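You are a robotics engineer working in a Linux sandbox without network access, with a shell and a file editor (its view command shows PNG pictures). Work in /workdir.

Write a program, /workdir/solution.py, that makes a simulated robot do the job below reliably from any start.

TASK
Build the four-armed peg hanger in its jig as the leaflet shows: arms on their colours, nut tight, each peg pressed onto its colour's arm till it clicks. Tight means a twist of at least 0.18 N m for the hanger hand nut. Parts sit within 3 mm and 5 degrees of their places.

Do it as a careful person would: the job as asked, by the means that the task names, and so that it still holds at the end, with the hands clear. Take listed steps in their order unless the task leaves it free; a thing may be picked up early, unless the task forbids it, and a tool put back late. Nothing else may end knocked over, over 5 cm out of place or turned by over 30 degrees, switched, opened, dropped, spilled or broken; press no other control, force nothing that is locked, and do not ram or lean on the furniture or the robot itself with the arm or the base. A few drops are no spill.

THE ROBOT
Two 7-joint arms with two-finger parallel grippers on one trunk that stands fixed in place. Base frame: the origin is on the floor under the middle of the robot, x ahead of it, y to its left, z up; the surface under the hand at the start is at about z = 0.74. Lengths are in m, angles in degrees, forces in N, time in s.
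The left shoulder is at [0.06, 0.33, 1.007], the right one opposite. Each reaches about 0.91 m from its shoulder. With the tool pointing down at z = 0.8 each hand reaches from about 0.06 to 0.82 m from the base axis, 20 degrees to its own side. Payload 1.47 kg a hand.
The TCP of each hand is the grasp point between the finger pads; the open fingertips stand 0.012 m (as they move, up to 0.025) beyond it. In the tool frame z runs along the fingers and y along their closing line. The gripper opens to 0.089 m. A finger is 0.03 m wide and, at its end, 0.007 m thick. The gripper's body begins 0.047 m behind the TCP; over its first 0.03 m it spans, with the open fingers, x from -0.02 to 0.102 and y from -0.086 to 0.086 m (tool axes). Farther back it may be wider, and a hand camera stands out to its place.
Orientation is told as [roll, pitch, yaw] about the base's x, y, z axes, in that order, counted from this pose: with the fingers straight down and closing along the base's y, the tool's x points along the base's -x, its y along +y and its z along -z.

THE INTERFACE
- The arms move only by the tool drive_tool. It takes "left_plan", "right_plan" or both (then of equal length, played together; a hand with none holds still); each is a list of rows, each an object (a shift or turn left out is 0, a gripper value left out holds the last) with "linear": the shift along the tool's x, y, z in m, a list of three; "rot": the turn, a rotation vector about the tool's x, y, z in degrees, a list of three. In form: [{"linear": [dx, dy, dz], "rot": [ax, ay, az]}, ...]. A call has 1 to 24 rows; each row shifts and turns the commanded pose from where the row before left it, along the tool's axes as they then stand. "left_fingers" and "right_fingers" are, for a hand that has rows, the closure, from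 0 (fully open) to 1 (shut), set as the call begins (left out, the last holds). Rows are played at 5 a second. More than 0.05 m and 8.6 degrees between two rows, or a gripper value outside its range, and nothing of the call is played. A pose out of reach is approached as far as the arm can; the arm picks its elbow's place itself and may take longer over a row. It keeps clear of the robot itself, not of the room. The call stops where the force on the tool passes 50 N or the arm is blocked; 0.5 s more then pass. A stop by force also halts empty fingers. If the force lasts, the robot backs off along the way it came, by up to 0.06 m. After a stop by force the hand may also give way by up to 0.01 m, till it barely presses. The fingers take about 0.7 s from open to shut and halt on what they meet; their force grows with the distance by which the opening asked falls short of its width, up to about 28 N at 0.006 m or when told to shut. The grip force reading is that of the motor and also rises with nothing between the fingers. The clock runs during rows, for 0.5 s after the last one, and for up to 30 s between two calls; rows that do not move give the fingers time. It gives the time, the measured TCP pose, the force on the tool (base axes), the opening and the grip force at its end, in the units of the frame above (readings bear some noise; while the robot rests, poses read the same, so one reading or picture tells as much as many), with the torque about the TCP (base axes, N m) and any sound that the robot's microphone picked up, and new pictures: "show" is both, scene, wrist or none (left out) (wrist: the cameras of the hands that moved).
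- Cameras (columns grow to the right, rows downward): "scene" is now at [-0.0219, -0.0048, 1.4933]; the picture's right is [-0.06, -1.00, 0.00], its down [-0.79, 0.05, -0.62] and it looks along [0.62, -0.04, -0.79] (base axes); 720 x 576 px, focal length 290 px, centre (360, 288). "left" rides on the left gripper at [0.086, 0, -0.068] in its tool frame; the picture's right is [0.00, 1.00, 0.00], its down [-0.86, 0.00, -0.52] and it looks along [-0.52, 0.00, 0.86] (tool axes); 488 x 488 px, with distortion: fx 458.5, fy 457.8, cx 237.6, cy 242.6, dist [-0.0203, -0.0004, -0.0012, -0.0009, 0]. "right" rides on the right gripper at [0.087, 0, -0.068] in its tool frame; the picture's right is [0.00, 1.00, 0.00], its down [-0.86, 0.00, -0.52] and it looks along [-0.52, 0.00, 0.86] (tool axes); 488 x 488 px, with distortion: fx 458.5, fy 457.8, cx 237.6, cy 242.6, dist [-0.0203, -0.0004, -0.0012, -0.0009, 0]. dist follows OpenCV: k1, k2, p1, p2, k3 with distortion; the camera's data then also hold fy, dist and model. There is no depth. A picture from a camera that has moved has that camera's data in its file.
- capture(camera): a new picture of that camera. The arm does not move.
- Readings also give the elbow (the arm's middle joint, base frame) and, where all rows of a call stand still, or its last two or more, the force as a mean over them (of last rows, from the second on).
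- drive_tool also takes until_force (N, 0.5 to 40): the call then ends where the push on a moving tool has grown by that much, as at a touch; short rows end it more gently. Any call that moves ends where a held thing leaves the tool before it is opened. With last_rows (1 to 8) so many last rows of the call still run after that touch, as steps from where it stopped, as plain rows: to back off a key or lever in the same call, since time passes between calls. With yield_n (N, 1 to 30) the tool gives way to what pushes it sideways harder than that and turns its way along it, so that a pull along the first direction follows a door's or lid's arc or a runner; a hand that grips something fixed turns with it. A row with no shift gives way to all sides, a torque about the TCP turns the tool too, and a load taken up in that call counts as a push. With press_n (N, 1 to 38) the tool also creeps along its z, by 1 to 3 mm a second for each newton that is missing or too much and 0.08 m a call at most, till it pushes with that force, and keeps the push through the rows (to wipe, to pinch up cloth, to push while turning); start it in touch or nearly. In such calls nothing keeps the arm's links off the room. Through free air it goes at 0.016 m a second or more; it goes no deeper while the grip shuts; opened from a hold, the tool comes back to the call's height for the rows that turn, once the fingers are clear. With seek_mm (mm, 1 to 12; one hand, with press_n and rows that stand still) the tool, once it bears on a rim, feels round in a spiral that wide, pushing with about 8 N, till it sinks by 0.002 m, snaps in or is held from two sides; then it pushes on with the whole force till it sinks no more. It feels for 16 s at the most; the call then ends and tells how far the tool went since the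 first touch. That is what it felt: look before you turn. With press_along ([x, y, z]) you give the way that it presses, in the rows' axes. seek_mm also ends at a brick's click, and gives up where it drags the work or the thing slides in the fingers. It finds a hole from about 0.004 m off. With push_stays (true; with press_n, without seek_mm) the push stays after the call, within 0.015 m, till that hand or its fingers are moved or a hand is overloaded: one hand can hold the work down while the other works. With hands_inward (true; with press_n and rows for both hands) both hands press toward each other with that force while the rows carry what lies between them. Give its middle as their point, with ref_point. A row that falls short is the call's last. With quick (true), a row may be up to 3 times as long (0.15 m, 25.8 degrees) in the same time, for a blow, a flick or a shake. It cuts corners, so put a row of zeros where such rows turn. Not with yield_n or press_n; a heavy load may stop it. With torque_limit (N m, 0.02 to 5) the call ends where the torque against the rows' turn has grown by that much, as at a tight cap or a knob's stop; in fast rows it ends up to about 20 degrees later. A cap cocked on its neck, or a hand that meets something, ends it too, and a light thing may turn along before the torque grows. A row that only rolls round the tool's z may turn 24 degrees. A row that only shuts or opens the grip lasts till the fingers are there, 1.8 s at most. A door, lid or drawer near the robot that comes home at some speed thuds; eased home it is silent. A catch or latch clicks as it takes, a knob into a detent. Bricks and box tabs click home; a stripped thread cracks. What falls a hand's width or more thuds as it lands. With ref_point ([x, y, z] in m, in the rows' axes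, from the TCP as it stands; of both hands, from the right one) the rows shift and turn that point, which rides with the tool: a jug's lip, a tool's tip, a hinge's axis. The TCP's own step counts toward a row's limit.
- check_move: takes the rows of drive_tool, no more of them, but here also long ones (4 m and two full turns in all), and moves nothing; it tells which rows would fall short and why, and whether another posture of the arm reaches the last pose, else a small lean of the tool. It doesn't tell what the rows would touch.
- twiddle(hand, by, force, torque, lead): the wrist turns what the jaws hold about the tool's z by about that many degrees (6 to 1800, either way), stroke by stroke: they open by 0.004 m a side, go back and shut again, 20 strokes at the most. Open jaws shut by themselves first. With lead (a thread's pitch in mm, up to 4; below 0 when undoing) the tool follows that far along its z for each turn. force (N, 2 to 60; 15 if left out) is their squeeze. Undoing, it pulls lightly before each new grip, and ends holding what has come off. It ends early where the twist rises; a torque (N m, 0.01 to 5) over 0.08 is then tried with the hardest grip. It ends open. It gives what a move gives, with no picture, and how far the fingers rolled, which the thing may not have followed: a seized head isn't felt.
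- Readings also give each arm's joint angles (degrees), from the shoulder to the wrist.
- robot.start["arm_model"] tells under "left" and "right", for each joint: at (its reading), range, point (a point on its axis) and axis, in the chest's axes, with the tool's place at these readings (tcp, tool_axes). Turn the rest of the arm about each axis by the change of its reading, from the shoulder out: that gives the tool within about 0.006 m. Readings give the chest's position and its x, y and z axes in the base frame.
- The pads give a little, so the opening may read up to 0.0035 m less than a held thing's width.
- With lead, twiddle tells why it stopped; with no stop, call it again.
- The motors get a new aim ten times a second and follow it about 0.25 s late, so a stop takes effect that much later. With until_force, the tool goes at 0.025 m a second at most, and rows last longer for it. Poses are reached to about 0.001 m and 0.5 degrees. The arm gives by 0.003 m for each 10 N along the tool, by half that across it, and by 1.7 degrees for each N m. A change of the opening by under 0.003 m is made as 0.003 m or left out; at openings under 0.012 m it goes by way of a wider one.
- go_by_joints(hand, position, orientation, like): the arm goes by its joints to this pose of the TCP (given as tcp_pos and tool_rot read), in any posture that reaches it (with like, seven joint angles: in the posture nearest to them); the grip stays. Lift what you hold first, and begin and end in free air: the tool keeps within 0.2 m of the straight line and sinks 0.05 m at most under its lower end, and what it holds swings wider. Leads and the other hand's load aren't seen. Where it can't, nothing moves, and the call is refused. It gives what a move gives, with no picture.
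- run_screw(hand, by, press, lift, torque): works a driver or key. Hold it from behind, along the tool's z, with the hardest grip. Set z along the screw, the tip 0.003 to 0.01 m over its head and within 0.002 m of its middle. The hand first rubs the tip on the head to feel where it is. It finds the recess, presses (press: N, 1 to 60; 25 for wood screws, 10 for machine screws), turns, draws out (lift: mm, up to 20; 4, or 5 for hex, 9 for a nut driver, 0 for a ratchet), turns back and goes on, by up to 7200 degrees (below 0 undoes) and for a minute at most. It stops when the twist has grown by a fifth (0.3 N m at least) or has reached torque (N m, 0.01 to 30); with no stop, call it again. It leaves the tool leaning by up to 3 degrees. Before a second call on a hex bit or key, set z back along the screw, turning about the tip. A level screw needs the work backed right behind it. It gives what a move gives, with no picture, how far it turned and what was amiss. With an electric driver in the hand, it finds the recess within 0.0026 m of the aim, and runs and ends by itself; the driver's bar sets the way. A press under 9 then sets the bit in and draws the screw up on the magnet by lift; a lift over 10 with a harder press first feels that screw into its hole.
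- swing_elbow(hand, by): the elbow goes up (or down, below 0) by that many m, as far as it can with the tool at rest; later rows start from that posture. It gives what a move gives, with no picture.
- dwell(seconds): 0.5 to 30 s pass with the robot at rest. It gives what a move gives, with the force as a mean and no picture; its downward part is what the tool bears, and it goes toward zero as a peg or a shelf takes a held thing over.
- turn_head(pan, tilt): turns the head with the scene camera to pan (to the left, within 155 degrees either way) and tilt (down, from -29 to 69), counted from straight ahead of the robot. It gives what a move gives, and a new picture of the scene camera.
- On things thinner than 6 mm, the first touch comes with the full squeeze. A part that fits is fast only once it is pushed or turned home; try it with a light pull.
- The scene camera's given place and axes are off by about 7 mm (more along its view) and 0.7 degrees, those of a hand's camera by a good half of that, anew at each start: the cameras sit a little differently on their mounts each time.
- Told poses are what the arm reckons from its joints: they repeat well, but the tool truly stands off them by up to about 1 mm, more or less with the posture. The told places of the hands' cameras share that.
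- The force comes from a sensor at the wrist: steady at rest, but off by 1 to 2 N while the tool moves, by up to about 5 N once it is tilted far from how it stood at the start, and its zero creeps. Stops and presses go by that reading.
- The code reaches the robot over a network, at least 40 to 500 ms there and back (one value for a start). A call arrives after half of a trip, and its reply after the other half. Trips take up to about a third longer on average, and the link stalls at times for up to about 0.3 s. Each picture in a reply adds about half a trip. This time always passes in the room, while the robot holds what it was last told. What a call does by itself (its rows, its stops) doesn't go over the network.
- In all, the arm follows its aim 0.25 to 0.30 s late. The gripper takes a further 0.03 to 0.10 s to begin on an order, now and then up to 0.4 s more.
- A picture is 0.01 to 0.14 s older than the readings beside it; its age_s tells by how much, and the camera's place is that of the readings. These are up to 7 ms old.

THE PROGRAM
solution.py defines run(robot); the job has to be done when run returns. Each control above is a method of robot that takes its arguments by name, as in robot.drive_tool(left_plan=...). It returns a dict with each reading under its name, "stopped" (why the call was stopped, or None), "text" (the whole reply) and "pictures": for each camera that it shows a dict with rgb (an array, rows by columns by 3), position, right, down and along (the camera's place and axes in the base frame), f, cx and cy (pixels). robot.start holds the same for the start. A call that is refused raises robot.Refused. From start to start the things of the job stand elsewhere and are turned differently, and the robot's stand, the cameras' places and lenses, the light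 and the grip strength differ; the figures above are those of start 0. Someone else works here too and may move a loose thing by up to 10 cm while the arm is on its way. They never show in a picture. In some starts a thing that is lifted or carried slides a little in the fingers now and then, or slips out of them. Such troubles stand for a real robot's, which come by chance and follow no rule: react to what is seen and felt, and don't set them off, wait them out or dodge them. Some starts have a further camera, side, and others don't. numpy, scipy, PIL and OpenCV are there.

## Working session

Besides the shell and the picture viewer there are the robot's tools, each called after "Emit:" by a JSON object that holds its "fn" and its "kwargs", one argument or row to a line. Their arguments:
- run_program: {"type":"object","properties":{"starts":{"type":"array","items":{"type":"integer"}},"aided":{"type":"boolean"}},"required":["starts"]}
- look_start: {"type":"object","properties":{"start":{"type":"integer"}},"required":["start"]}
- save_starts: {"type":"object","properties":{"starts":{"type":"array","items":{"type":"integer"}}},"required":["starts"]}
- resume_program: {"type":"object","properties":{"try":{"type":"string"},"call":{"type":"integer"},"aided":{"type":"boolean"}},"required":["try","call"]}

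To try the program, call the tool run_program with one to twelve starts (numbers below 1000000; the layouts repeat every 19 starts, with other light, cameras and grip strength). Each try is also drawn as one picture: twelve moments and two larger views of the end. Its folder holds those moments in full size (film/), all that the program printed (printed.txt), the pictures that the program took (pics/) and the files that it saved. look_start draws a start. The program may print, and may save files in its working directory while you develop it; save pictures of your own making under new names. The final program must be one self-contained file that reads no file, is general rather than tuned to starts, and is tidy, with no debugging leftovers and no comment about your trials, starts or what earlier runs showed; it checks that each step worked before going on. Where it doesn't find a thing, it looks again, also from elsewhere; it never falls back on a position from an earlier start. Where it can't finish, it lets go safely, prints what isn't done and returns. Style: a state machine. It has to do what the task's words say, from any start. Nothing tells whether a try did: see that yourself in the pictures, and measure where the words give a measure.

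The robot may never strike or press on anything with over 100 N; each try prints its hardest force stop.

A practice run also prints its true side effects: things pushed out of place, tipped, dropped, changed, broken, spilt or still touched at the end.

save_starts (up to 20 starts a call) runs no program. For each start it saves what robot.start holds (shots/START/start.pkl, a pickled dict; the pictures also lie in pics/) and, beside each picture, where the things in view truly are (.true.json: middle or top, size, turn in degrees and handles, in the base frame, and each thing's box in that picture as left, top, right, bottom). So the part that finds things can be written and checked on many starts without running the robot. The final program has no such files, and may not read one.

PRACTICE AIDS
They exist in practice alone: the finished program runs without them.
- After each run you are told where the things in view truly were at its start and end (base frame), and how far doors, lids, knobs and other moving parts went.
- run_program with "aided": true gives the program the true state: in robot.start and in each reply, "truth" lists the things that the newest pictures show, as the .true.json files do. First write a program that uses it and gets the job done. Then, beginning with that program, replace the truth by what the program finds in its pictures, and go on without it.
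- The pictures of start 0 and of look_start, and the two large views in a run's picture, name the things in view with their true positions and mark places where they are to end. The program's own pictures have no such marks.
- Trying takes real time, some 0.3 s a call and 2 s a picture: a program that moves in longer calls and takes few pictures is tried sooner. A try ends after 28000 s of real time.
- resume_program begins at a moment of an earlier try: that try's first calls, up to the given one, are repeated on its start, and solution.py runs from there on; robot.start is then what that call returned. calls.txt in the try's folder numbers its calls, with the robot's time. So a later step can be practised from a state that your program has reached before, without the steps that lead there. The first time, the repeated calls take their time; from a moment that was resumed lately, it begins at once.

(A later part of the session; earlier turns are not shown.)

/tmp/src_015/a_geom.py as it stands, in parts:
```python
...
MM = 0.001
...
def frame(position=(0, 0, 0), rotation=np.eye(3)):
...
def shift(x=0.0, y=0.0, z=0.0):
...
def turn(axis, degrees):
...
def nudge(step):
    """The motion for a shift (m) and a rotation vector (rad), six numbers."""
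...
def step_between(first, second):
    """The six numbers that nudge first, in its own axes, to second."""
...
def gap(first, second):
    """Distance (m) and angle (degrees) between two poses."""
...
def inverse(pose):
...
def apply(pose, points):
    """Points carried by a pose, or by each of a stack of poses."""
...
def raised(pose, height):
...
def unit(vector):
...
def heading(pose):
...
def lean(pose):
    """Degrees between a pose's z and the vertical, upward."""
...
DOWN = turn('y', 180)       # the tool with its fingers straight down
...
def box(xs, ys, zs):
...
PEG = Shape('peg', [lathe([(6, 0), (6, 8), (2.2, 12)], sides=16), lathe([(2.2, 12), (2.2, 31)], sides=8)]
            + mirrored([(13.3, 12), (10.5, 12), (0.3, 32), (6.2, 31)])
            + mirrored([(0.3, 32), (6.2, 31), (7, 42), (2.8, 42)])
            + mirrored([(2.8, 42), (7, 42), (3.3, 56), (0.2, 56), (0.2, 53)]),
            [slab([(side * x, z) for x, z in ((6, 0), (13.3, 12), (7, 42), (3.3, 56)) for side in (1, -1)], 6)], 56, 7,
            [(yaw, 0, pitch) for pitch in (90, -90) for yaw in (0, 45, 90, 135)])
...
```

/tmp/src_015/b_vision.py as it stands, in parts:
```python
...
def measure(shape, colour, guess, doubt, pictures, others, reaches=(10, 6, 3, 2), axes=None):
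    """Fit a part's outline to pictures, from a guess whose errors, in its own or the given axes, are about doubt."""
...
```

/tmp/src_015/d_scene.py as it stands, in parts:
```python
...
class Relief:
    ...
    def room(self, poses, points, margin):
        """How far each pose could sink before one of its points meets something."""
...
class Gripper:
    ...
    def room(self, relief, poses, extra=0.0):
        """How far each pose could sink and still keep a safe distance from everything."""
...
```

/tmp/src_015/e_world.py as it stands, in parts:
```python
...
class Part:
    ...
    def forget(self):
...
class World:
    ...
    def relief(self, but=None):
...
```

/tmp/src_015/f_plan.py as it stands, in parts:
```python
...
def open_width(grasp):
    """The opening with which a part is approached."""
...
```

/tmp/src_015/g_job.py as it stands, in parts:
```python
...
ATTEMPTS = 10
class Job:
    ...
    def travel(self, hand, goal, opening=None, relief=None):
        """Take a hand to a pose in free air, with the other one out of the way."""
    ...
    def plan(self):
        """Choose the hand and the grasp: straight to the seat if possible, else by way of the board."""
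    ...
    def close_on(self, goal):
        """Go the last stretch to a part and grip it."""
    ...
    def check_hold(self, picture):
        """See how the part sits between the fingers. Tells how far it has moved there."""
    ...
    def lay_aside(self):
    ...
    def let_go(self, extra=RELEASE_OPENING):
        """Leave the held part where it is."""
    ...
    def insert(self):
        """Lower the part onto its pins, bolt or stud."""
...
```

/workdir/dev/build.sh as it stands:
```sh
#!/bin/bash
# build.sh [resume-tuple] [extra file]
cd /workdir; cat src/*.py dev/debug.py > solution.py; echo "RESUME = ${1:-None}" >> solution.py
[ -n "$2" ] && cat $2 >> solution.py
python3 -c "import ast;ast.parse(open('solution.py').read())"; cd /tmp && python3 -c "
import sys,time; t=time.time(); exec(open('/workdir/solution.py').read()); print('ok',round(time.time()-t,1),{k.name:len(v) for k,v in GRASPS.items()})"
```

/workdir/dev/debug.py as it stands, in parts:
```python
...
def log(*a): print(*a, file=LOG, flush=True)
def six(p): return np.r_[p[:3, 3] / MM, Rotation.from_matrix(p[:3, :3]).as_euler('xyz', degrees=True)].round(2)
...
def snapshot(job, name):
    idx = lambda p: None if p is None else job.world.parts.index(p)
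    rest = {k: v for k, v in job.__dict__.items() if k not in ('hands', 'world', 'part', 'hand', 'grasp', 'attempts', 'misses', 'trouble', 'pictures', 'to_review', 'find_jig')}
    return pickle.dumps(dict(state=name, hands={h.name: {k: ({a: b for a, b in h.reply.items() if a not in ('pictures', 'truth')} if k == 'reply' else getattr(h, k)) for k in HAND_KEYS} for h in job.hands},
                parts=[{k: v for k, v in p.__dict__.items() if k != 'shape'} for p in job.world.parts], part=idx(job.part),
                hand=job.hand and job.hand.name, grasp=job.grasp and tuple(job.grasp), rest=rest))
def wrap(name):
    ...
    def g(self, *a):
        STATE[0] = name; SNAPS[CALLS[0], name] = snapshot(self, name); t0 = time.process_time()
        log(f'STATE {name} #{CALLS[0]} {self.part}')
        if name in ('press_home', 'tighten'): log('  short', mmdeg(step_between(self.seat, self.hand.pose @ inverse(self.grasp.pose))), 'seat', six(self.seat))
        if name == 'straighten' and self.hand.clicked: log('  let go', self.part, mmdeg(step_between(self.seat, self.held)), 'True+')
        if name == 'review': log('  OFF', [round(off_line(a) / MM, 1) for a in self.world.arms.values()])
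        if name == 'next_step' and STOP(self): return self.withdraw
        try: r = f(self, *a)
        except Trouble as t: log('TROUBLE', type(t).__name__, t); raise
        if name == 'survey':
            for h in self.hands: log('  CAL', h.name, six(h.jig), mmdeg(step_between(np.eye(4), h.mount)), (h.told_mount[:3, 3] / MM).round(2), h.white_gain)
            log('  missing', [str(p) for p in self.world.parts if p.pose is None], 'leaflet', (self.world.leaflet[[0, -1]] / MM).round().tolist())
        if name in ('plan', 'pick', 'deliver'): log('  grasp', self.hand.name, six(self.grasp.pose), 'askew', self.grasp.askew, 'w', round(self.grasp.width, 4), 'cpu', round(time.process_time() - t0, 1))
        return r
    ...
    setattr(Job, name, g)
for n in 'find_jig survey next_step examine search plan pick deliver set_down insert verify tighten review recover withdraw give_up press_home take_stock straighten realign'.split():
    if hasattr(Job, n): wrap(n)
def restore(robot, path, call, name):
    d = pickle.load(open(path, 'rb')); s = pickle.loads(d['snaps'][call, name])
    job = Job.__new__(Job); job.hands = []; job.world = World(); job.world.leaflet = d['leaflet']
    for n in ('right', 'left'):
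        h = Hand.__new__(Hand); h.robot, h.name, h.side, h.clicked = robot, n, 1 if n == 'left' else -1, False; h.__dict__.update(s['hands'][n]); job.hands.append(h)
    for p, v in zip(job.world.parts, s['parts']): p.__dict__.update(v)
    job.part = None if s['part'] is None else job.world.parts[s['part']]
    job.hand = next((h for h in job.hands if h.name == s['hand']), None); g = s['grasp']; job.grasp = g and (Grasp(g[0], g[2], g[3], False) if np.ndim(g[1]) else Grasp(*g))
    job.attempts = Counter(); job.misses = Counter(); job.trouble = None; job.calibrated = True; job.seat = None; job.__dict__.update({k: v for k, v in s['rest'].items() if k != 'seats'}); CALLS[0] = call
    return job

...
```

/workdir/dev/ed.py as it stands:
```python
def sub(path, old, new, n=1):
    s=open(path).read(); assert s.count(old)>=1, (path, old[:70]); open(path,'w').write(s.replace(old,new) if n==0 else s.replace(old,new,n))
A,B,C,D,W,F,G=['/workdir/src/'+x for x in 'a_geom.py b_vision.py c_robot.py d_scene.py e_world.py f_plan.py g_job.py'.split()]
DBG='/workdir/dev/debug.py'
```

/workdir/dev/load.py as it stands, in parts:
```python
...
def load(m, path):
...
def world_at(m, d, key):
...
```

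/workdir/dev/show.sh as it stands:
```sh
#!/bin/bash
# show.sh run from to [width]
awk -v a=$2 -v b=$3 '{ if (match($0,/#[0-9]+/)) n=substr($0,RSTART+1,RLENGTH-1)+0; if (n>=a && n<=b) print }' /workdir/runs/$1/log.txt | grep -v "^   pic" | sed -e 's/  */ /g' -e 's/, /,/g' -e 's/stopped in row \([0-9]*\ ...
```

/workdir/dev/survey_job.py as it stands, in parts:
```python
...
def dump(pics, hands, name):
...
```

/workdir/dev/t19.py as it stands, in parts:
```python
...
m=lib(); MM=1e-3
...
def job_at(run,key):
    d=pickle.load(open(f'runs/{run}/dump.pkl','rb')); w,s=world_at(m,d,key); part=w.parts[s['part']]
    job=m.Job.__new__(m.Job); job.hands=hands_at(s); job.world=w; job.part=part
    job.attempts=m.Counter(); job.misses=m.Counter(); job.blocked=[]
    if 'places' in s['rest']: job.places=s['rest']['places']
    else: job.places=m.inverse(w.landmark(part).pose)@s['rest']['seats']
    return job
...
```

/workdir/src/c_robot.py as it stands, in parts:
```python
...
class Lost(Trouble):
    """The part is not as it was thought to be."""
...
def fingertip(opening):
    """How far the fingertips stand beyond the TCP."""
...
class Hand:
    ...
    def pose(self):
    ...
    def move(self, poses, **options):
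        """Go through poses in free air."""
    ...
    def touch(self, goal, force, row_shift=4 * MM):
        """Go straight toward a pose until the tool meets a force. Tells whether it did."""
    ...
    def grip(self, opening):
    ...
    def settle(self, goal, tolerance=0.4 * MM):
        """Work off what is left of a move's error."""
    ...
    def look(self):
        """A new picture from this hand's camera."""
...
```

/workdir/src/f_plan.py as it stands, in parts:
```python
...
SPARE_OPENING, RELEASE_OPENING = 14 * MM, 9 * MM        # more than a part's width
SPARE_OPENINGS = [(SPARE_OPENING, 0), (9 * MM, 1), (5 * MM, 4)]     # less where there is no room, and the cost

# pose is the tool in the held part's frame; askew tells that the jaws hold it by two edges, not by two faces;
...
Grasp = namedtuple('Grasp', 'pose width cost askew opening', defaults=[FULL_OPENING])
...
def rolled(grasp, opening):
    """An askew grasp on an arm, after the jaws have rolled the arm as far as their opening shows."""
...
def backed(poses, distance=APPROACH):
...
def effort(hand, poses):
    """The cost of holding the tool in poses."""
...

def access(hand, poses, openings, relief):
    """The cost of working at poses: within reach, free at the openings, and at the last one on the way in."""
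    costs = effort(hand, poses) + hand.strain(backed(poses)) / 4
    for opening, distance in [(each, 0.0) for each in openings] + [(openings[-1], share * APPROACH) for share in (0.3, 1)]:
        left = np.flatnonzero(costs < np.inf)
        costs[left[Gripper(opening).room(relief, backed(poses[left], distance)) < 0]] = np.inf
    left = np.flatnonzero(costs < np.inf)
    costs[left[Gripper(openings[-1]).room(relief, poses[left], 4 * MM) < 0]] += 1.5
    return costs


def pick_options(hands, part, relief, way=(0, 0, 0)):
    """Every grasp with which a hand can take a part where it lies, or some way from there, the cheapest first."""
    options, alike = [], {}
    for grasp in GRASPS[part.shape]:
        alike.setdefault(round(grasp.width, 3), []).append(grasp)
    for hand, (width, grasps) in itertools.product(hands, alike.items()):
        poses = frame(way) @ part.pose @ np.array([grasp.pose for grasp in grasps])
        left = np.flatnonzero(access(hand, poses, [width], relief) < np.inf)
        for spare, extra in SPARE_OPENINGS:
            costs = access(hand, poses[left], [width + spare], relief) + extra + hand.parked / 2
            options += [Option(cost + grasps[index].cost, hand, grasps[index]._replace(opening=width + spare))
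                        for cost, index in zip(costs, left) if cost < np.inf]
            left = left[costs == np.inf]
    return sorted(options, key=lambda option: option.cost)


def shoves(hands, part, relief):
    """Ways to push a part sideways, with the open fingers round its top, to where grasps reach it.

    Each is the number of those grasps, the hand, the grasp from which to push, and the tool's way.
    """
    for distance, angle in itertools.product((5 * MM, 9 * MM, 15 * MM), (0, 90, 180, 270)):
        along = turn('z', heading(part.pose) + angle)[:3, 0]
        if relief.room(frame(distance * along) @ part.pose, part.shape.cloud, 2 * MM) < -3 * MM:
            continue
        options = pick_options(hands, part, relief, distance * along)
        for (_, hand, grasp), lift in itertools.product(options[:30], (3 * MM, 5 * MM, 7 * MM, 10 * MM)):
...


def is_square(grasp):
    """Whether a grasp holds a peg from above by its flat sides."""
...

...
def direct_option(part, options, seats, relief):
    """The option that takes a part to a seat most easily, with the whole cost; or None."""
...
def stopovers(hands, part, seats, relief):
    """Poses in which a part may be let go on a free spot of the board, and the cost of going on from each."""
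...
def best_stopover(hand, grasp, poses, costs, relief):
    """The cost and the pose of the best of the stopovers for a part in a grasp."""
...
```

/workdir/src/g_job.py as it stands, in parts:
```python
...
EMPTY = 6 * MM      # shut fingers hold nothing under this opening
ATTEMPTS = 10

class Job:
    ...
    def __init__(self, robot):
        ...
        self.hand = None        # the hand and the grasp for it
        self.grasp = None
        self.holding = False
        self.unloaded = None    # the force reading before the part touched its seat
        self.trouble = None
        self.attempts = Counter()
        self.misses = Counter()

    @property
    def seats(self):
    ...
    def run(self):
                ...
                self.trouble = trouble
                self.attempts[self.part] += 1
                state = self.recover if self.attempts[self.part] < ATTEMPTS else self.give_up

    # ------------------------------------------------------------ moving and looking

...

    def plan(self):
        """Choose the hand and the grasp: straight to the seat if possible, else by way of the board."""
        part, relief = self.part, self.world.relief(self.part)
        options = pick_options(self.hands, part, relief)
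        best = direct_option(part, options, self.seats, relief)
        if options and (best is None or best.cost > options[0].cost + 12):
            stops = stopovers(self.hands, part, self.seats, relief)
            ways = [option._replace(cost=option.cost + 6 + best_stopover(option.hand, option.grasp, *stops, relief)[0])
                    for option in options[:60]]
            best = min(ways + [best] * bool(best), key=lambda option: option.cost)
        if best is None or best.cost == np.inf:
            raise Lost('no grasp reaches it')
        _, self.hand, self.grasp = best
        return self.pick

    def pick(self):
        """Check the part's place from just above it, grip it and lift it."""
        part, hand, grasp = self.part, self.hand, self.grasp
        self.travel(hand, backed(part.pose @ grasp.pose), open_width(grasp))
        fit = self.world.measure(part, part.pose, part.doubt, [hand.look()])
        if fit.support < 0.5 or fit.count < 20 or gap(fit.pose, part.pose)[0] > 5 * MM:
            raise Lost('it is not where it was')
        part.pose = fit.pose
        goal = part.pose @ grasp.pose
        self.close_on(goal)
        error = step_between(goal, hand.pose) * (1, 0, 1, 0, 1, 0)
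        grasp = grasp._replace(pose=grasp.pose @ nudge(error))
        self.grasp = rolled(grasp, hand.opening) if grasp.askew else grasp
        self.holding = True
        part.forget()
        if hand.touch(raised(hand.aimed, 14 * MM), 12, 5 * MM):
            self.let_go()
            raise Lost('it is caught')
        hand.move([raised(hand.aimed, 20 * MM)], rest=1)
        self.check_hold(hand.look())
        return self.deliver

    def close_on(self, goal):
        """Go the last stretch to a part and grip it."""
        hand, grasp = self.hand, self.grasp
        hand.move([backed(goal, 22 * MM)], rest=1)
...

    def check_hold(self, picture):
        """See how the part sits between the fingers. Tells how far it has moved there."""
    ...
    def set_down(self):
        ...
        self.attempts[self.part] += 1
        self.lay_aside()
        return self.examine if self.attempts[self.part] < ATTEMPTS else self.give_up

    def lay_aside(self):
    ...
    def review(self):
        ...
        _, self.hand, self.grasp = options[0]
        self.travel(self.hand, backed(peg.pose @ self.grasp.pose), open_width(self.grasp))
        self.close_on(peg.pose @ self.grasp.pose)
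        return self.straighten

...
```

```bash
cd /workdir && python3 - <<'E'
import sys,re; sys.path.insert(0,'dev')
from ed import *
s=open(F).read()
a=s.index('def shoves('); b=s.index('def is_square(')
s=s[:a]+'''def pushes(part, axes):
    """Poses from which shut fingers push a part's top along the y of axes, and their costs."""
    points = apply(inverse(axes) @ part.pose, part.shape.skin)
    points = points[abs(points[:, 0]) < 12 * MM]
    poses, costs = [], []
    for depth, roll, pitch, flip in itertools.product((7, 5, 3.5), (0, 8, 16, 24, 32), (0, 14, -14, 26, -26), (0, 180)):
        height = points[:, 2].max() - depth * MM
        tool = turn('yx', (pitch, roll)) @ turn('z', flip) @ DOWN
        tips = apply(tool, box((-15, 15), (-7, 7), [fingertip(0) / MM]))
        front = tips[np.argsort(tips[:, 1])[2:]]
        behind = points[points[:, 2] > height - MM, 1].min() - PUSH_GAP - front[:, 1].max()
        poses.append(axes @ shift(-front[:, 0].mean(), behind, height - front[:, 2].min()) @ tool)
        costs.append(7 - depth + abs(pitch) / 14)
    return np.array(poses), np.array(costs)


def best_shove(hands, part, relief):
    """How to push a part to where the most grasps reach it: the hand, its pose at the start, and the way; or None."""
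    best, most = None, 0
    for angle in (0, 90, 180, 270):
        axes = shift(*apply(part.pose, part.shape.middle[None])[0, :2]) @ turn('z', heading(part.pose) + angle)
        poses, costs = pushes(part, axes)
        for distance in np.array([4, 6, 9, 14, 24]) * MM:
            way = axes[:3, 1] * distance
            if relief.room(frame(way) @ part.pose, part.shape.cloud, 2 * MM) < -3 * MM:
                break
            ends = frame(axes[:3, 1] * (distance + PUSH_GAP)) @ poses
            totals = np.array([costs + access(hand, poses, [0], relief) + access(hand, ends, [0], relief) for hand in hands])
            count = totals.min() < np.inf and sum(option.cost < DARING for option in pick_options(hands, part, relief, way))
            if count > most:
                side, index = np.unravel_index(totals.argmin(), totals.shape)
                best, most = (hands[side], poses[index], way), count
    return best


'''+s[b:]
open(F,'w').write(s)
sub(F,'''SPARE_OPENINGS = [(SPARE_OPENING, 0), (9 * MM, 1), (5 * MM, 4)]     # less where there is no room, and the cost
''','''DARING = 20             # the cost of a grasp whose fingers may brush something
PUSH_GAP = 2 * MM       # between the fingers and a part that they are about to push

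# Ways to reach round a part, as room gets scarce: the spare opening, the margin that is given up, and the cost.
REACHES = [(SPARE_OPENING, 0, 0), (9 * MM, 0, 1), (5 * MM, 0, 4), (5 * MM, 2 * MM, DARING)]
''')
sub(F,'''        left = np.flatnonzero(access(hand, poses, [width], relief) < np.inf)
        for spare, extra in SPARE_OPENINGS:
            costs = access(hand, poses[left], [width + spare], relief) + extra + hand.parked / 2
''','''        left = np.flatnonzero(effort(hand, poses) < np.inf)
        for spare, risk, extra in REACHES:
            costs = access(hand, poses[left], (width, width + spare), relief, risk) + extra + hand.parked / 2
''')
sub(F,"def access(hand, poses, openings, relief):","def access(hand, poses, openings, relief, risk=0.0):")
sub(F,"backed(poses[left], distance)) < 0]] = np.inf","backed(poses[left], distance), -risk) < 0]] = np.inf")
E
cat > dev/t20.py <<'E'
import sys; sys.path.insert(0,'dev')
from t19 import *
for run,key in (('015_start45',(188,'plan')),('015_start48',(208,'plan'))):
  for first in (0,1):
    job=job_at(run,key); w,part=job.world,job.part
    if first:
        d=pickle.load(open(f'runs/{run}/dump.pkl','rb')); k0=min(k for k in d['snaps'] if k[1]=='next_step'); w0,_=world_at(m,d,k0)
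        for a,b in zip(w.parts,w0.parts):
            if a is not part: a.pose,a.seat=b.pose,b.seat
    rel=w.relief(part); t=time.time()
    for dx in (0,3,5,7,9,12,15):
        o=m.pick_options(job.hands,part,rel,(dx*MM,0,0))
        print(run,first,dx,len(o),[(round(float(x.cost),1),x.hand.name[0],round(180-m.lean(part.pose@x.grasp.pose)),round((x.grasp.opening-x.grasp.width)*1e3)) for x in o[:3]])
    print(round(time.time()-t,1)); t=time.time()
    b=m.best_shove(job.hands,part,rel)
    print(b and (b[0].name,six(b[1]),b[2]*1e3),round(time.time()-t,1))
E
python3 dev/t20.py
```

```text
015_start45 0 0 0 []
015_start45 0 3 91 [(25.3, 'r', 19, 5), (25.4, 'r', 19, 5), (25.4, 'l', 14, 5)]
015_start45 0 5 93 [(9.3, 'r', 19, 5), (9.4, 'r', 19, 5), (9.4, 'l', 14, 5)]
015_start45 0 7 103 [(9.9, 'r', 19, 5), (10.0, 'r', 19, 5), (10.8, 'r', 19, 5)]
015_start45 0 9 50 [(25.9, 'r', 19, 5), (26.0, 'r', 19, 5), (26.8, 'r', 19, 5)]
015_start45 0 12 0 []
015_start45 0 15 0 []
2.2
('right', array([163.26, -47.72, -61.31, 180.  ,  14.  ,  89.72]), array([ 4.  , -0.02,  0.  ])) 2.7
015_start45 1 0 0 []
015_start45 1 3 100 [(25.3, 'r', 19, 5), (25.3, 'l', 14, 5), (25.4, 'r', 19, 5)]
015_start45 1 5 100 [(9.3, 'r', 19, 5), (9.4, 'r', 19, 5), (9.4, 'l', 14, 5)]
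015_start45 1 7 110 [(9.9, 'r', 19, 5), (10.0, 'r', 19, 5), (10.8, 'r', 19, 5)]
015_start45 1 9 54 [(25.9, 'r', 19, 5), (26.0, 'r', 19, 5), (26.8, 'r', 19, 5)]
015_start45 1 12 0 []
015_start45 1 15 0 []
2.1
('right', array([163.26, -47.72, -61.31, 180.  ,  14.  ,  89.72]), array([ 4.  , -0.02,  0.  ])) 4.2
015_start48 0 0 6 [(28.5, 'r', 21, 5), (28.5, 'r', 21, 5), (30.8, 'r', 16, 5)]
015_start48 0 3 19 [(12.1, 'r', 16, 9), (12.1, 'r', 16, 9), (12.5, 'r', 21, 5)]
015_start48 0 5 14 [(9.6, 'r', 21, 9), (9.6, 'r', 21, 9), (9.8, 'r', 21, 9)]
015_start48 0 7 12 [(9.8, 'r', 21, 9), (9.8, 'r', 21, 9), (10.0, 'r', 21, 9)]
015_start48 0 9 8 [(8.6, 'r', 21, 9), (8.6, 'r', 21, 9), (8.9, 'r', 31, 9)]
015_start48 0 12 8 [(8.9, 'r', 21, 9), (8.9, 'r', 21, 9), (9.0, 'r', 31, 9)]
015_start48 0 15 6 [(9.2, 'r', 31, 9), (9.2, 'r', 31, 9), (9.7, 'r', 21, 9)]
1.1
('right', array([159.2 ,  24.22, -60.73, 162.31, -24.92, 100.76]), array([5.99, 0.33, 0.  ])) 1.1
015_start48 1 0 10 [(28.5, 'r', 21, 5), (28.5, 'r', 21, 5), (28.7, 'r', 31, 5)]
015_start48 1 3 21 [(10.4, 'r', 21, 9), (10.4, 'r', 21, 9), (12.1, 'r', 16, 9)]
015_start48 1 5 15 [(9.6, 'r', 21, 9), (9.6, 'r', 21, 9), (9.8, 'r', 21, 9)]
015_start48 1 7 13 [(9.1, 'r', 21, 9), (9.1, 'r', 21, 9), (9.8, 'r', 21, 9)]
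015_start48 1 9 9 [(8.6, 'r', 21, 9), (8.6, 'r', 21, 9), (8.7, 'r', 31, 9)]
015_start48 1 12 9 [(8.9, 'r', 21, 9), (8.9, 'r', 21, 9), (9.0, 'r', 31, 9)]
015_start48 1 15 6 [(9.2, 'r', 31, 9), (9.2, 'r', 31, 9), (9.7, 'r', 21, 9)]
1.1
('right', array([159.2 ,  24.22, -60.73, 162.31, -24.92, 100.76]), array([5.99, 0.33, 0.  ])) 1.3
```

```bash
cd /workdir && python3 - <<'E'
import sys,re; sys.path.insert(0,'dev')
from ed import *
sub(F,'''    """How to push a part to where the most grasps reach it: the hand, its pose at the start, and the way; or None."""''',
'''    """How to push a part to where the most grasps reach it: the hand, where it starts as a grasp, and the way; or None."""''')
sub(F,"np.array([4, 6, 9, 14, 24]) * MM","np.array([6, 10, 16, 26]) * MM")
sub(F,'''            ends = frame(axes[:3, 1] * (distance + PUSH_GAP)) @ poses
            totals = np.array([costs + access(hand, poses, [0], relief) + access(hand, ends, [0], relief) for hand in hands])
            count = totals.min() < np.inf and sum(option.cost < DARING for option in pick_options(hands, part, relief, way))
            if count > most:
                side, index = np.unravel_index(totals.argmin(), totals.shape)
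                best, most = (hands[side], poses[index], way), count
''','''            ends = frame(way + PUSH_GAP * unit(way)) @ poses
            totals = np.array([costs + access(hand, poses, [0], relief) + access(hand, ends, [0], relief) for hand in hands])
            count = totals.min() < np.inf and sum(option.cost < DARING for option in pick_options(hands, part, relief, way))
            if count > most:
                side, index = np.unravel_index(totals.argmin(), totals.shape)
                best, most = (hands[side], Grasp(inverse(part.pose) @ poses[index], 0, 0, False, 0), way), count
''')
sub(G,"ATTEMPTS = 10","ATTEMPTS = 16")
sub(G,'''        self.grasp = None
        self.holding = False
''','''        self.grasp = None
        self.way = None         # along which it is to be pushed
        self.holding = False
''')
sub(G,'''        self.attempts = Counter()
        self.misses = Counter()
''','''        self.attempts = Counter()
        self.hindrances = Counter()     # how often the fingers met something on their way to a part
        self.misses = Counter()         # how often a part did not go onto its seat
''')
s=open(G).read()
a=s.index('    def plan(self):'); b=s.index('    def check_hold(')
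s=s[:a]+'''    def plan(self):
        """Choose the hand and the grasp: straight to the seat if possible, else by way of the board."""
        part, relief = self.part, self.world.relief(self.part)
        options = pick_options(self.hands, part, relief)
        cramped = not options or self.attempts[part] < ATTEMPTS // 2 and (options[0].cost > DARING or self.hindrances[part] > 1)
        shove = cramped and (part.shape is not PEG or lean(part.pose) > 45) and best_shove(self.hands, part, relief)
        if shove:
            self.hand, self.grasp, self.way = shove
            return self.shove
        best = direct_option(part, options, self.seats, relief)
        if options and (best is None or best.cost > options[0].cost + 12):
            stops = stopovers(self.hands, part, self.seats, relief)
            ways = [option._replace(cost=option.cost + 6 + best_stopover(option.hand, option.grasp, *stops, relief)[0])
                    for option in options[:60]]
            best = min(ways + [best] * bool(best), key=lambda option: option.cost)
        if best is None or best.cost == np.inf:
            raise Lost('no grasp reaches it')
        _, self.hand, self.grasp = best
        return self.pick

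    def shove(self):
        """Push the part a little way over the table, to where it can be gripped."""
        part, hand = self.part, self.hand
        self.sight_part()
        self.reach()
        hand.touch(frame(self.way + PUSH_GAP * unit(self.way)) @ hand.aimed, 4, 2 * MM)
        hand.move([backed(hand.aimed)], rest=1)
        part.pose, part.inspected = frame(self.way) @ part.pose, False
        self.hindrances[part] = 0
        return self.once_more()

    def once_more(self):
        self.attempts[self.part] += 1
        return self.examine if self.attempts[self.part] < ATTEMPTS else self.give_up

    def pick(self):
        """Grip the part and lift it."""
        part, hand, grasp = self.part, self.hand, self.grasp
        self.sight_part()
        self.reach()
        self.close()
        error = step_between(part.pose @ grasp.pose, hand.pose) * (1, 0, 1, 0, 1, 0)
        grasp = grasp._replace(pose=grasp.pose @ nudge(error))
        self.grasp = rolled(grasp, hand.opening) if grasp.askew else grasp
        self.holding = True
        part.forget()
        if hand.touch(raised(hand.aimed, 14 * MM), 12, 5 * MM):
            self.let_go()
            raise Lost('it is caught')
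        hand.move([raised(hand.aimed, 20 * MM)], rest=1)
        self.check_hold(hand.look())
        return self.deliver

    def sight_part(self):
        """Go to just above the part and check its place from there."""
        part, hand = self.part, self.hand
        self.travel(hand, backed(part.pose @ self.grasp.pose), self.grasp.opening)
        fit = self.world.measure(part, part.pose, part.doubt, [hand.look()])
        if fit.support < 0.5 or fit.count < 20 or gap(fit.pose, part.pose)[0] > 5 * MM:
            raise Lost('it is not where it was')
        part.pose = fit.pose

    def reach(self):
        """Go the last stretch to the part."""
        hand, goal = self.hand, self.part.pose @ self.grasp.pose
        hand.move([backed(goal, 22 * MM)], rest=1)
        hand.settle(backed(goal, 22 * MM), 0.6 * MM)
        if not hand.touch(goal, 5):
            hand.settle(goal, 0.5 * MM)
        elif gap(hand.pose, goal)[0] > (2.5 + 1.5 * min(2, self.hindrances[self.part])) * MM:
            self.hindrances[self.part] += 1
            raise Lost('the fingers met something on the way to it')

    def close(self):
        """Shut the fingers, and see by their opening that they hold the part."""
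        hand, grasp = self.hand, self.grasp
        hand.grip(0)
        if not (8 * MM if grasp.askew else grasp.width - 3.5 * MM) < hand.opening < grasp.width + 2.5 * MM:
            hand.grip(grasp.opening)
            raise Lost('the fingers did not close on it')

'''+s[b:]
open(G,'w').write(s)
sub(G,'''        self.attempts[self.part] += 1
        self.lay_aside()
        return self.examine if self.attempts[self.part] < ATTEMPTS else self.give_up
''','''        self.lay_aside()
        return self.once_more()
''')
sub(G,'''        self.travel(self.hand, backed(peg.pose @ self.grasp.pose), open_width(self.grasp))
        self.close_on(peg.pose @ self.grasp.pose)
''','''        self.travel(self.hand, backed(peg.pose @ self.grasp.pose), self.grasp.opening)
        self.reach()
        self.close()
''')
sub(DBG,"'attempts', 'misses',","'attempts', 'misses', 'hindrances',")
sub(DBG,"job.misses = Counter();","job.misses = Counter(); job.hindrances = Counter();")
sub(DBG,"if name in ('plan', 'pick', 'deliver'): log('  grasp', self.hand.name, six(self.grasp.pose), 'askew', self.grasp.askew, 'w', round(self.grasp.width, 4),","if name in ('plan', 'pick', 'deliver'): log('  grasp', self.hand.name, six(self.grasp.pose), 'askew', self.grasp.askew, 'w', round(self.grasp.width, 4), round(self.grasp.opening, 4),")
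sub(DBG,"straighten realign'.split()","straighten realign shove'.split()")
sub('dev/t19.py',"job.blocked=[]","job.hindrances=m.Counter()")
E
grep -n "open_width\|close_on\|ASKEW_OPEN" src/*.py; dev/build.sh '("/workdir/runs/015_start45/dump.pkl", 188, "plan")'; sed -n 1,12p dev/pg.sh >/dev/null; cat > dev/stop_arm.py <<'E'
STOP = lambda job: all(a.seat is not None for a in job.world.arms.values())
E
dev/build.sh '("/workdir/runs/015_start45/dump.pkl", 188, "plan")' dev/stop_arm.py
```

```text
ok 1.5 {'arm': 6060, 'clamp plate': 72, 'nut': 816, 'peg': 26}
ok 1.5 {'arm': 6060, 'clamp plate': 72, 'nut': 816, 'peg': 26}
```

Emit:
{"fn": "resume_program", "kwargs": {
  "try": "015_start45",
  "call": 188
}}

```text
start 45: the program ran to its end; ended at 511 s after 96 calls; force stops 0; side effects: none; picture: runs/016_start45/film.png
truly, at the start (base frame, m): pink hanger arm middle [0.485, -0.304, 0.762], turned 65.0 degrees; yellow hanger arm middle [0.471, 0.15, 0.762], turned 0.0 degrees; blue hanger arm middle [0.555, 0.22, 0.762], turned -5.0 degrees; green hanger arm middle [0.591, -0.084, 0.747], turned -90.0 degrees; hanger clamp plate middle [0.446, 0.311, 0.761], turned 149.0 degrees; hanger hand nut middle [0.382, -0.403, 0.762], turned 97.0 degrees; pink hanger peg middle [0.349, -0.273, 0.782], turned 0.0 degrees; pink hanger peg middle [0.349, 0.155, 0.782], turned 0.0 degrees; pink hanger peg middle [0.291, -0.331, 0.782], turned 0.0 degrees; yellow hanger peg middle [0.291, 0.213, 0.782], turned 0.0 degrees; yellow hanger peg middle [0.291, -0.215, 0.782], turned 0.0 degrees; yellow hanger peg middle [0.349, 0.271, 0.782], turned 0.0 degrees; blue hanger peg middle [0.349, 0.213, 0.782], turned 0.0 degrees; blue hanger peg middle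 [0.291, 0.271, 0.782], turned 0.0 degrees; blue hanger peg middle [0.349, -0.215, 0.782], turned 0.0 degrees; green hanger peg middle [0.291, -0.273, 0.782], turned 0.0 degrees
truly, at the end (base frame, m): pink hanger arm middle [0.475, -0.093, 0.847], turned -45.0 degrees; yellow hanger arm middle [0.474, 0.032, 0.847], turned 45.0 degrees; blue hanger arm middle [0.349, 0.032, 0.847], turned 135.0 degrees; green hanger arm middle [0.349, -0.092, 0.847], turned -135.0 degrees; hanger clamp plate middle [0.446, 0.311, 0.761], turned 149.0 degrees; hanger hand nut middle [0.382, -0.403, 0.762], turned 97.0 degrees; pink hanger peg middle [0.349, -0.273, 0.782], turned 0.0 degrees; pink hanger peg middle [0.349, 0.155, 0.782], turned 0.0 degrees; pink hanger peg middle [0.291, -0.331, 0.782], turned 0.0 degrees; yellow hanger peg middle [0.291, 0.213, 0.782], turned 0.0 degrees; yellow hanger peg middle [0.291, -0.215, 0.782], turned 0.0 degrees; yellow hanger peg middle [0.349, 0.271, 0.782], turned 0.0 degrees; blue hanger peg middle [0.349, 0.213, 0.782], turned 0.0 degrees; blue hanger peg middle [0.291, 0.271, 0.782], turned 0.0 degrees; blue hanger peg middle [0.349, -0.215, 0.782], turned 0.0 degrees; green hanger peg middle [0.291, -0.273, 0.782], turned 0.0 degrees
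Not fitted: white clamp plate, orange nut, pink peg, pink peg, pink peg, yellow peg, yellow peg, yellow peg, blue peg, blue peg, blue peg, green peg, green peg, green peg
```

```bash
cd /workdir && grep -v "^    #\|^   pic" runs/016_start45/log.txt | sed 's/  */ /g' | cut -c1-170 | head -60
```

```text
STATE plan #188 green arm
 grasp right [ -5.91 -10.1 -26.1 44.41 -10.16 170.2 ] askew False w 0 0 cpu 1.9
STATE shove #188 green arm
 measure green arm pics [0] sup 0.89 n 152 pose [ 174.3 -54.71 -87.59 -136.16 -0.61 -90.29] step [ 1.07 -0.03 0.57 0.31 0.51 -0.48]
STATE examine #194 green arm
 recognise green arm pics [1, 2, 3] clump 4609 [181. -54. -87.] sup 0.97 n 658 pose [ 178.31 -53.34 -86.83 -135.96 0.05 -90.57]
STATE plan #202 green arm
 grasp right [ -6.2 -12.44 -16.54 30.75 -12.09 172.89] askew True w 0.0206 0.026 cpu 1.8
STATE pick #202 green arm
 measure green arm pics [4] sup 0.90 n 198 pose [ 178.32 -54.14 -87.48 -136.56 -0.13 -90.56] step [ 0.79 0.44 0.48 -0.6 0.13 -0.13]
 measure green arm pics [5] sup 0.91 n 196 pose [ 177.87 -54.41 -53.14 -137.15 -0.32 -90.59] step [-0.16 -0.45 0.02 0.69 -0.23 -0.17]
 measure green arm pics [5] sup 0.88 n 190 pose [ 177.88 -54.53 -53.25 -137.12 -0.48 -90.62] step [-0.24 -0.46 0.16 0.66 -0.39 -0.18]
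 grasp right [ -6.81 -12.81 -16.7 30.04 -12.29 172.98] askew True w 0.0203 0.026 cpu 0.2
STATE deliver #215 green arm
 grasp right [ -6.81 -12.81 -16.7 30.04 -12.29 172.98] askew True w 0.0203 0.026 cpu 0.0
STATE set_down #215 green arm
 measure green arm pics [6] sup 0.91 n 193 pose [ 64.28 -243.16 -48.29 -110.98 0.03 60.31] step [ 0.12 0.17 -0.27 0.15 -0.01 -0.09]
 measure green arm pics [6] sup 0.94 n 198 pose [ 64.34 -243.45 -48.02 -111. 0.12 60.39] step [ 0.24 0.19 -0.65 0.17 0.11 -0.09]
 let go green arm [ 128.57 -125.75 -69.99 -74.79 -97.1 66.79] False
STATE examine #224 green arm
 recognise green arm pics [7, 8, 9] clump 4371 [ 58. -238. -74.] sup 0.89 n 569 pose [ 60.86 -241.83 -71.42 -137.74 -0.06 61.04]
STATE plan #231 green arm
 grasp right [-29.8 -19.06 -10.99 -50.85 -8.95 10.81] askew True w 0.0192 0.033 cpu 1.7
STATE pick #231 green arm
 measure green arm pics [10] sup 0.90 n 169 pose [ 60.94 -241.97 -71.57 -137.09 -0.36 61.19] step [-0.09 0.2 0.02 0.65 0.12 -0.32]
 measure green arm pics [11] sup 0.76 n 119 pose [ 62.3 -243.92 -43.05 -97.45 0.08 60.6 ] step [ 0.18 0.1 0.18 2.69 -0.25 -0.14]
 measure green arm pics [11] sup 0.87 n 135 pose [ 62.17 -243.79 -43.69 -95.8 -0.21 60.65] step [ 0.33 0.17 0.81 4.29 0.05 -0.55]
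 grasp right [-28.59 -27.39 4.46 -89.78 -0.58 13.63] askew True w 0.0104 0.033 cpu 0.2
STATE deliver #243 green arm
 grasp right [-28.59 -27.39 4.46 -89.78 -0.58 13.63] askew True w 0.0104 0.033 cpu 0.0
STATE set_down #243 green arm
 measure green arm pics [12] sup 0.81 n 122 pose [ 86.07 -272.54 -57.46 -50.32 -0.2 -59.9 ] step [ 0.19 0.14 0.17 -0.39 -0.01 -0.06]
 measure green arm pics [12] sup 0.91 n 138 pose [ 86.64 -272.6 -57.41 -47.93 -0.26 -59.99] step [ 0.54 0.21 0.22 1.94 0.1 -0.6 ]
 let go green arm [ 165.13 -130.34 -76.52 -49.78 6.72 -13.79] False
STATE examine #252 green arm
 recognise green arm pics [13, 14, 15] clump 3912 [ 83. -275. -76.] sup 0.97 n 642 pose [ 83. -275.16 -85.5 -4.09 0.12 -58.89]
 measure green arm pics [13, 14, 15] sup 0.92 n 612 pose [ 83.23 -274.99 -85.91 -0.11 0.13 -58.93] step [-0.03 0.28 0.09 -0.11 0.13 -0.03]
STATE plan #261 green arm
 grasp right [ -0. 0. 26.8 180. 0. 180. ] askew False w 0.018 0.032 cpu 0.3
STATE pick #261 green arm
 measure green arm pics [16] sup 0.79 n 198 pose [ 83.24 -275.25 -85.87 -0.11 0.18 -58.84] step [ 0.22 -0.12 0.04 -0. 0.05 0.09]
 measure green arm pics [17] sup 0.81 n 164 pose [ 83.43 -275.67 -52.3 -0.33 0.2 -58.61] step [-0.38 -0.56 -0.01 -0. -0.07 0.11]
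 measure green arm pics [17] sup 0.81 n 163 pose [ 83.46 -275.73 -52.38 -0.33 0.11 -58.62] step [-0.44 -0.56 0.07 -0. -0.16 0.11]
 grasp right [ -0.2 0.56 26.88 -180. -0.19 -179.89] askew False w 0.018 0.032 cpu 0.1
STATE deliver #272 green arm
 measure green arm pics [18] sup 0.83 n 122 pose [ -62.86 -62.23 16.99 0.16 -0.04 -134.89] step [-0.1 0.03 -0.06 -0. 0.04 0.08]
 measure green arm pics [18] sup 0.88 n 120 pose [ -63. -62.4 17.56 0.16 -0.78 -134.85] step [-0.2 0.06 -0.63 -0.01 -0.7 0.04]
 measure white hub pics [18] sup 0.90 n 62 pose [ 0.44 -0.03 -0.01 -0. -0. 0.02] step [ 0.44 -0.03 -0.01 -0. -0. 0.02]
 grasp right [ -0.31 0.53 26.82 -180. -0.15 -179.81] askew False w 0.018 0.032 cpu 0.1
STATE insert #274 green arm
 let go green arm [-0.26 0.16 -0.8 0.26 -0.05 -0.3 ] False
STATE verify #282 green arm
 measure green arm pics [19] sup 0.97 n 187 pose [ -61.97 -61.75 -0.02 0. 0.06 -135.34] step [-0.72 -0.51 -0.01 0. 0.06 -0.36]
STATE next_step #283 green arm
STATE withdraw #283 green arm
```

```bash
cd /workdir && dev/build.sh '("/workdir/runs/015_start48/dump.pkl", 208, "plan")' dev/stop_arm.py
```

```text
ok 1.5 {'arm': 6060, 'clamp plate': 72, 'nut': 816, 'peg': 26}
```

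Emit:
{"fn": "resume_program", "kwargs": {
  "try": "015_start48",
  "call": 208
}}

```text
start 48: the program ran to its end; ended at 1113 s after 412 calls; force stops 0; side effects: none; picture: runs/017_start48/film.png
truly, at the start (base frame, m): pink hanger arm middle [0.671, -0.265, 0.762], turned 0.0 degrees; yellow hanger arm middle [0.793, 0.006, 0.747], turned 93.0 degrees; blue hanger arm middle [0.671, 0.205, 0.762], turned 0.0 degrees; green hanger arm middle [0.625, -0.163, 0.762], turned 57.0 degrees; hanger clamp plate middle [0.745, 0.299, 0.761], turned -62.0 degrees; hanger hand nut middle [0.737, -0.37, 0.762], turned 83.0 degrees; pink hanger peg middle [0.549, -0.273, 0.782], turned 0.0 degrees; pink hanger peg middle [0.549, 0.155, 0.782], turned 0.0 degrees; pink hanger peg middle [0.491, -0.331, 0.782], turned 0.0 degrees; yellow hanger peg middle [0.491, 0.213, 0.782], turned 0.0 degrees; yellow hanger peg middle [0.491, -0.215, 0.782], turned 0.0 degrees; yellow hanger peg middle [0.549, 0.271, 0.782], turned 0.0 degrees; blue hanger peg middle [0.549, 0.213, 0.782], turned 0.0 degrees; blue hanger peg middle [0.491, 0.271, 0.782], turned 0.0 degrees; blue hanger peg middle [0.549, -0.215, 0.782], turned 0.0 degrees; green hanger peg middle [0.491, -0.273, 0.782], turned 0.0 degrees
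truly, at the end (base frame, m): pink hanger arm middle [0.674, -0.093, 0.847], turned -45.0 degrees; yellow hanger arm middle [0.671, -0.289, 0.763], turned 180.0 degrees; blue hanger arm middle [0.549, 0.032, 0.847], turned 135.0 degrees; green hanger arm middle [0.549, -0.092, 0.847], turned -135.0 degrees; hanger clamp plate middle [0.745, 0.299, 0.761], turned -62.0 degrees; hanger hand nut middle [0.737, -0.37, 0.762], turned 83.0 degrees; pink hanger peg middle [0.549, -0.273, 0.782], turned 0.0 degrees; pink hanger peg middle [0.549, 0.155, 0.782], turned 0.0 degrees; pink hanger peg middle [0.491, -0.331, 0.782], turned 0.0 degrees; yellow hanger peg middle [0.491, 0.213, 0.782], turned 0.0 degrees; yellow hanger peg middle [0.491, -0.215, 0.782], turned 0.0 degrees; yellow hanger peg middle [0.549, 0.271, 0.782], turned 0.0 degrees; blue hanger peg middle [0.549, 0.213, 0.782], turned 0.0 degrees; blue hanger peg middle [0.491, 0.271, 0.782], turned 0.0 degrees; blue hanger peg middle [0.549, -0.215, 0.782], turned 0.0 degrees; green hanger peg middle [0.491, -0.273, 0.782], turned 0.0 degrees
Not fitted: yellow arm, white clamp plate, orange nut, pink peg, pink peg, pink peg, yellow peg, yellow peg, yellow peg, blue peg, blue peg, blue peg, green peg, green peg, green peg
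```

```bash
cd /workdir && grep "STATE\|TROUBLE\|recognise\|grasp" runs/017_start48/log.txt | sed 's/  */ /g' | cut -c1-150 | head -60
```

```text
STATE plan #208 yellow arm
 grasp right [-10.46 7.61 -30.24 32.79 22.06 13.5 ] askew False w 0 0 cpu 1.2
STATE shove #208 yellow arm
STATE examine #216 yellow arm
 recognise yellow arm pics [1, 2] clump 4185 [183. 37. -87.] sup 0.99 n 448 pose [180.21 35.3 -87.14 134.57 0.18 93.57]
STATE plan #221 yellow arm
 grasp right [ -36.58 13.19 -17.84 -30.75 -12.09 -172.89] askew True w 0.0206 0.03 cpu 0.9
STATE pick #221 yellow arm
 grasp right [ -36.95 14.1 -17.17 -32.7 -12.51 -173.27] askew True w 0.0205 0.03 cpu 0.2
STATE deliver #231 yellow arm
 grasp right [ -36.95 14.1 -17.17 -32.7 -12.51 -173.27] askew True w 0.0205 0.03 cpu 0.0
STATE set_down #231 yellow arm
STATE examine #239 yellow arm
 recognise yellow arm pics [6, 7, 8] clump 3945 [ 63. -239. -74.] sup 1.00 n 615 pose [ 61.05 -241.99 -72.54 136.34 0.02 148.09]
STATE plan #248 yellow arm
 grasp right [-36. 16.85 -9.14 -50. 0. 180. ] askew True w 0.0192 0.033 cpu 1.7
STATE pick #248 yellow arm
 grasp right [ -36. 21.34 5.72 -91.37 -0.04 -179.87] askew True w 0.0099 0.033 cpu 0.2
STATE deliver #257 yellow arm
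 grasp right [ -36. 21.34 5.72 -91.37 -0.04 -179.87] askew True w 0.0099 0.033 cpu 0.0
STATE set_down #257 yellow arm
STATE examine #265 yellow arm
 recognise yellow arm pics [12, 13, 14] clump 3425 [ 61. -202. -74.] sup 1.00 n 598 pose [ 60.8 -207.24 -76.7 90.82 -0.13 179.12]
STATE plan #274 yellow arm
 grasp right [-36. 23.85 5. -90. 0. 180. ] askew False w 0.01 0.024 cpu 1.8
STATE pick #274 yellow arm
 grasp right [ -36.43 24.2 5.28 -89.97 -0.07 -179.98] askew False w 0.01 0.024 cpu 0.2
STATE deliver #287 yellow arm
 grasp right [ -36.43 24.2 5.28 -89.97 -0.07 -179.98] askew False w 0.01 0.024 cpu 0.0
STATE set_down #287 yellow arm
STATE examine #295 yellow arm
 recognise yellow arm pics [18, 19, 20] clump 3373 [ 63. -235. -74.] sup 0.98 n 617 pose [ 61.32 -239.19 -76.75 90.47 -0.01 149.43]
STATE plan #304 yellow arm
 grasp right [-36. 23.85 5. -90. 0. 180. ] askew False w 0.01 0.024 cpu 1.8
STATE pick #304 yellow arm
 grasp right [-36.5 24. 5.29 -89.99 -0.09 179.95] askew False w 0.01 0.024 cpu 0.2
STATE deliver #314 yellow arm
 grasp right [-36.5 24. 5.29 -89.99 -0.09 179.95] askew False w 0.01 0.024 cpu 0.0
STATE set_down #314 yellow arm
STATE examine #322 yellow arm
 recognise yellow arm pics [24, 25, 26] clump 3328 [ 63. -235. -74.] sup 0.97 n 612 pose [ 61.44 -239.22 -76.78 90.38 -0.05 149.41]
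STATE plan #331 yellow arm
 grasp right [-36. 23.85 5. -90. 0. 180. ] askew False w 0.01 0.024 cpu 1.8
STATE pick #331 yellow arm
 grasp right [-36.22 23.76 5.36 -90.08 -0.01 179.72] askew False w 0.01 0.024 cpu 0.2
STATE deliver #341 yellow arm
 grasp right [-36.22 23.76 5.36 -90.08 -0.01 179.72] askew False w 0.01 0.024 cpu 0.0
STATE set_down #341 yellow arm
STATE examine #349 yellow arm
 recognise yellow arm pics [30, 31, 32] clump 3465 [ 61. -233. -74.] sup 0.99 n 593 pose [ 61.24 -238.02 -76.84 90.44 -0.07 179.57]
STATE plan #358 yellow arm
 grasp right [-36. 23.85 5. -90. 0. 180. ] askew False w 0.01 0.024 cpu 1.8
STATE pick #358 yellow arm
 grasp right [ -36.44 24.09 5.44 -90.04 0.11 -179.87] askew False w 0.01 0.024 cpu 0.2
STATE deliver #367 yellow arm
 grasp right [ -36.44 24.09 5.44 -90.04 0.11 -179.87] askew False w 0.01 0.024 cpu 0.0
STATE set_down #367 yellow arm
STATE examine #376 yellow arm
 recognise yellow arm pics [36, 37, 38] clump 3065 [ 64. -205. -74.] sup 0.97 n 619 pose [ 61.28 -208.65 -76.65 90.83 -0.07 149.29]
STATE plan #385 yellow arm
```

```bash
cd /workdir; dev/show.sh 017_start48 287 296 170; grep "STATE set_down" -A12 runs/017_start48/log.txt | grep "measure" | sed 's/  */ /g' | cut -c1-120 | awk 'NR%2==0'; ls runs/017_start48/film | head -20
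```

```text
 measure yellow arm pics [16] sup 1.00 n 77 pose [ 60.01 -207.74 -42.77 90.02 0.22 179.15] step [ 0.19 0.29 0.11 -0.03 -0.01 0.07]
 measure yellow arm pics [16] sup 1.00 n 79 pose [ 59.85 -207.74 -43.22 90.02 0.13 179.15] step [ 0.05 0.29 0.61 -0.03 -0.09 0.07]
 grasp right [ -36.43 24.2 5.28 -89.97 -0.07 -179.98] askew False w 0.01 0.024 cpu 0.2
STATE deliver #287 yellow arm
 grasp right [ -36.43 24.2 5.28 -89.97 -0.07 -179.98] askew False w 0.01 0.024 cpu 0.0
STATE set_down #287 yellow arm
 #288 t522.0 r 12 [0.6949,-0.3024,0.8042] F [-0.9,0.2,-0.3] T [0.02,-0.13,-0.08] w 0.0099 27.8 
 measure yellow arm pics [17] sup 1.00 n 77 pose [ 58.15 -244.11 -57. 49.91 0.07 150.24] step [ 0.04 -0. 0.07 -0.01 -0.01 0. ]
 measure yellow arm pics [17] sup 1.00 n 79 pose [ 57.89 -243.8 -57.15 49.91 -0.55 150.73] step [-0.24 0. 0.77 -0. -0.8 0.02]
 #290 t523.5 r 1 [0.6949,-0.3016,0.7918] F [-0.9,0.6,-0.4] T [-0.01,-0.15,-0.1] w 0.0099 27.7 
 #291 t525.8 r 8 l_force=2 [0.6947,-0.3018,0.7826] F [-0.4,0.5,0.4] T [-0.02,-0.13,-0.07] w 0.0099 27.4 row7 TOUCH
 #292 t526.8 r 1 [0.695,-0.3019,0.7846] F [-0.6,0.1,-0.4] T [0.05,-0.11,-0.04] w 0.0099 27.9 
 let go yellow arm [ 124.93 -130.84 -76.56 9.11 -70.3 -150.71] False
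 #293 t528.2 r 2 fingers=0.82 [0.6949,-0.3019,0.7846] F [-0.6,0.3,0.1] T [0.02,-0.1,-0.06] w 0.0164 0.1 
 #294 t529.5 r 2 [0.6903,-0.3096,0.7951] F [-0.8,0.5,-0.3] T [0.02,-0.12,-0.08] w 0.0161 0.1 
 #295 t530.7 r 2 [0.6799,-0.327,0.819] F [-0.9,0.4,-0.1] T [0.02,-0.12,-0.09] w 0.0161 0.1 
STATE examine #295 yellow arm
 #296 t534.0 r 12 [0.6642,-0.294,0.8689] F [-0.6,0.4,-0.2] T [0.0,-0.11,-0.03] w 0.0161 0.0 
 measure yellow arm pics [5] sup 0.95 n 163 pose [ 56.93 -244.35 -48.57 112.62 -0.1 149.98] step [-0.27 -0.36 0.09 -1.83
 measure yellow arm pics [11] sup 0.95 n 72 pose [ 59.14 -213.43 -54.42 40.38 -0.42 -179.67] step [-0.46 0. 0.65 -0.36 -
 measure yellow arm pics [17] sup 1.00 n 79 pose [ 57.89 -243.8 -57.15 49.91 -0.55 150.73] step [-0.24 0. 0.77 -0. -0.8 
 measure yellow arm pics [23] sup 1.00 n 77 pose [ 56.77 -244.01 -57.08 50.26 -0.7 150.34] step [-0.23 -0.01 0.51 0. -0.
 measure yellow arm pics [29] sup 0.97 n 75 pose [ 59.51 -244.57 -56.94 50. -0.48 -179.59] step [-0.45 -0.02 0.76 0.07 -
 measure yellow arm pics [35] sup 0.72 n 75 pose [ 57.71 -213.47 -57.82 50.05 -0.39 150.29] step [-0.54 0.02 0.9 0.04 -0
 measure yellow arm pics [41] sup 0.95 n 75 pose [ 59.03 -273.83 -58.28 50.16 -0.34 -179.67] step [-0.48 -0.03 0.52 0.08
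 measure yellow arm pics [47] sup 0.97 n 78 pose [ 57.3 -242.76 -57.9 49.97 0.16 149.73] step [-0.46 0.02 1.21 0.05 0.3 
 measure yellow arm pics [53] sup 1.00 n 79 pose [ 58.87 -214.52 -57.65 50.01 -0.7 -179.43] step [-0.42 -0.03 0.85 -0.01
 measure yellow arm pics [59] sup 1.00 n 76 pose [ 57.4 -243.3 -56.52 49.95 -0.75 150.94] step [-0.39 -0. 0.64 0.06 -1.1
 measure yellow arm pics [65] sup 1.00 n 78 pose [ 57.37 -244.21 -56.7 49.92 -0.64 150.38] step [-0.18 -0.01 0.35 0.02 -
 measure yellow arm pics [71] sup 0.99 n 76 pose [ 59.68 -243.94 -57.54 49.89 -0.57 -179.85] step [-0.74 -0.03 0.89 0.05
 measure yellow arm pics [77] sup 0.97 n 75 pose [ 60.14 -214.15 -57.02 49.74 -0.34 -179.24] step [-0.48 -0.01 0.88 0.06
 measure yellow arm pics [83] sup 1.00 n 77 pose [ 57.51 -243.5 -57.35 49.95 -0.37 150.36] step [-0.6 0.01 1.09 -0.04 -0
 measure yellow arm pics [89] sup 0.92 n 73 pose [ 59.57 -274.29 -56.22 50.01 -0.3 -179.82] step [-0.55 -0.03 0.78 0.09 
00_0s.png
01_41s.png
02_80s.png
03_122s.png
04_178s.png
05_252s.png
06_387s.png
07_537s.png
08_700s.png
09_823s.png
10_963s.png
11_1113s.png
```

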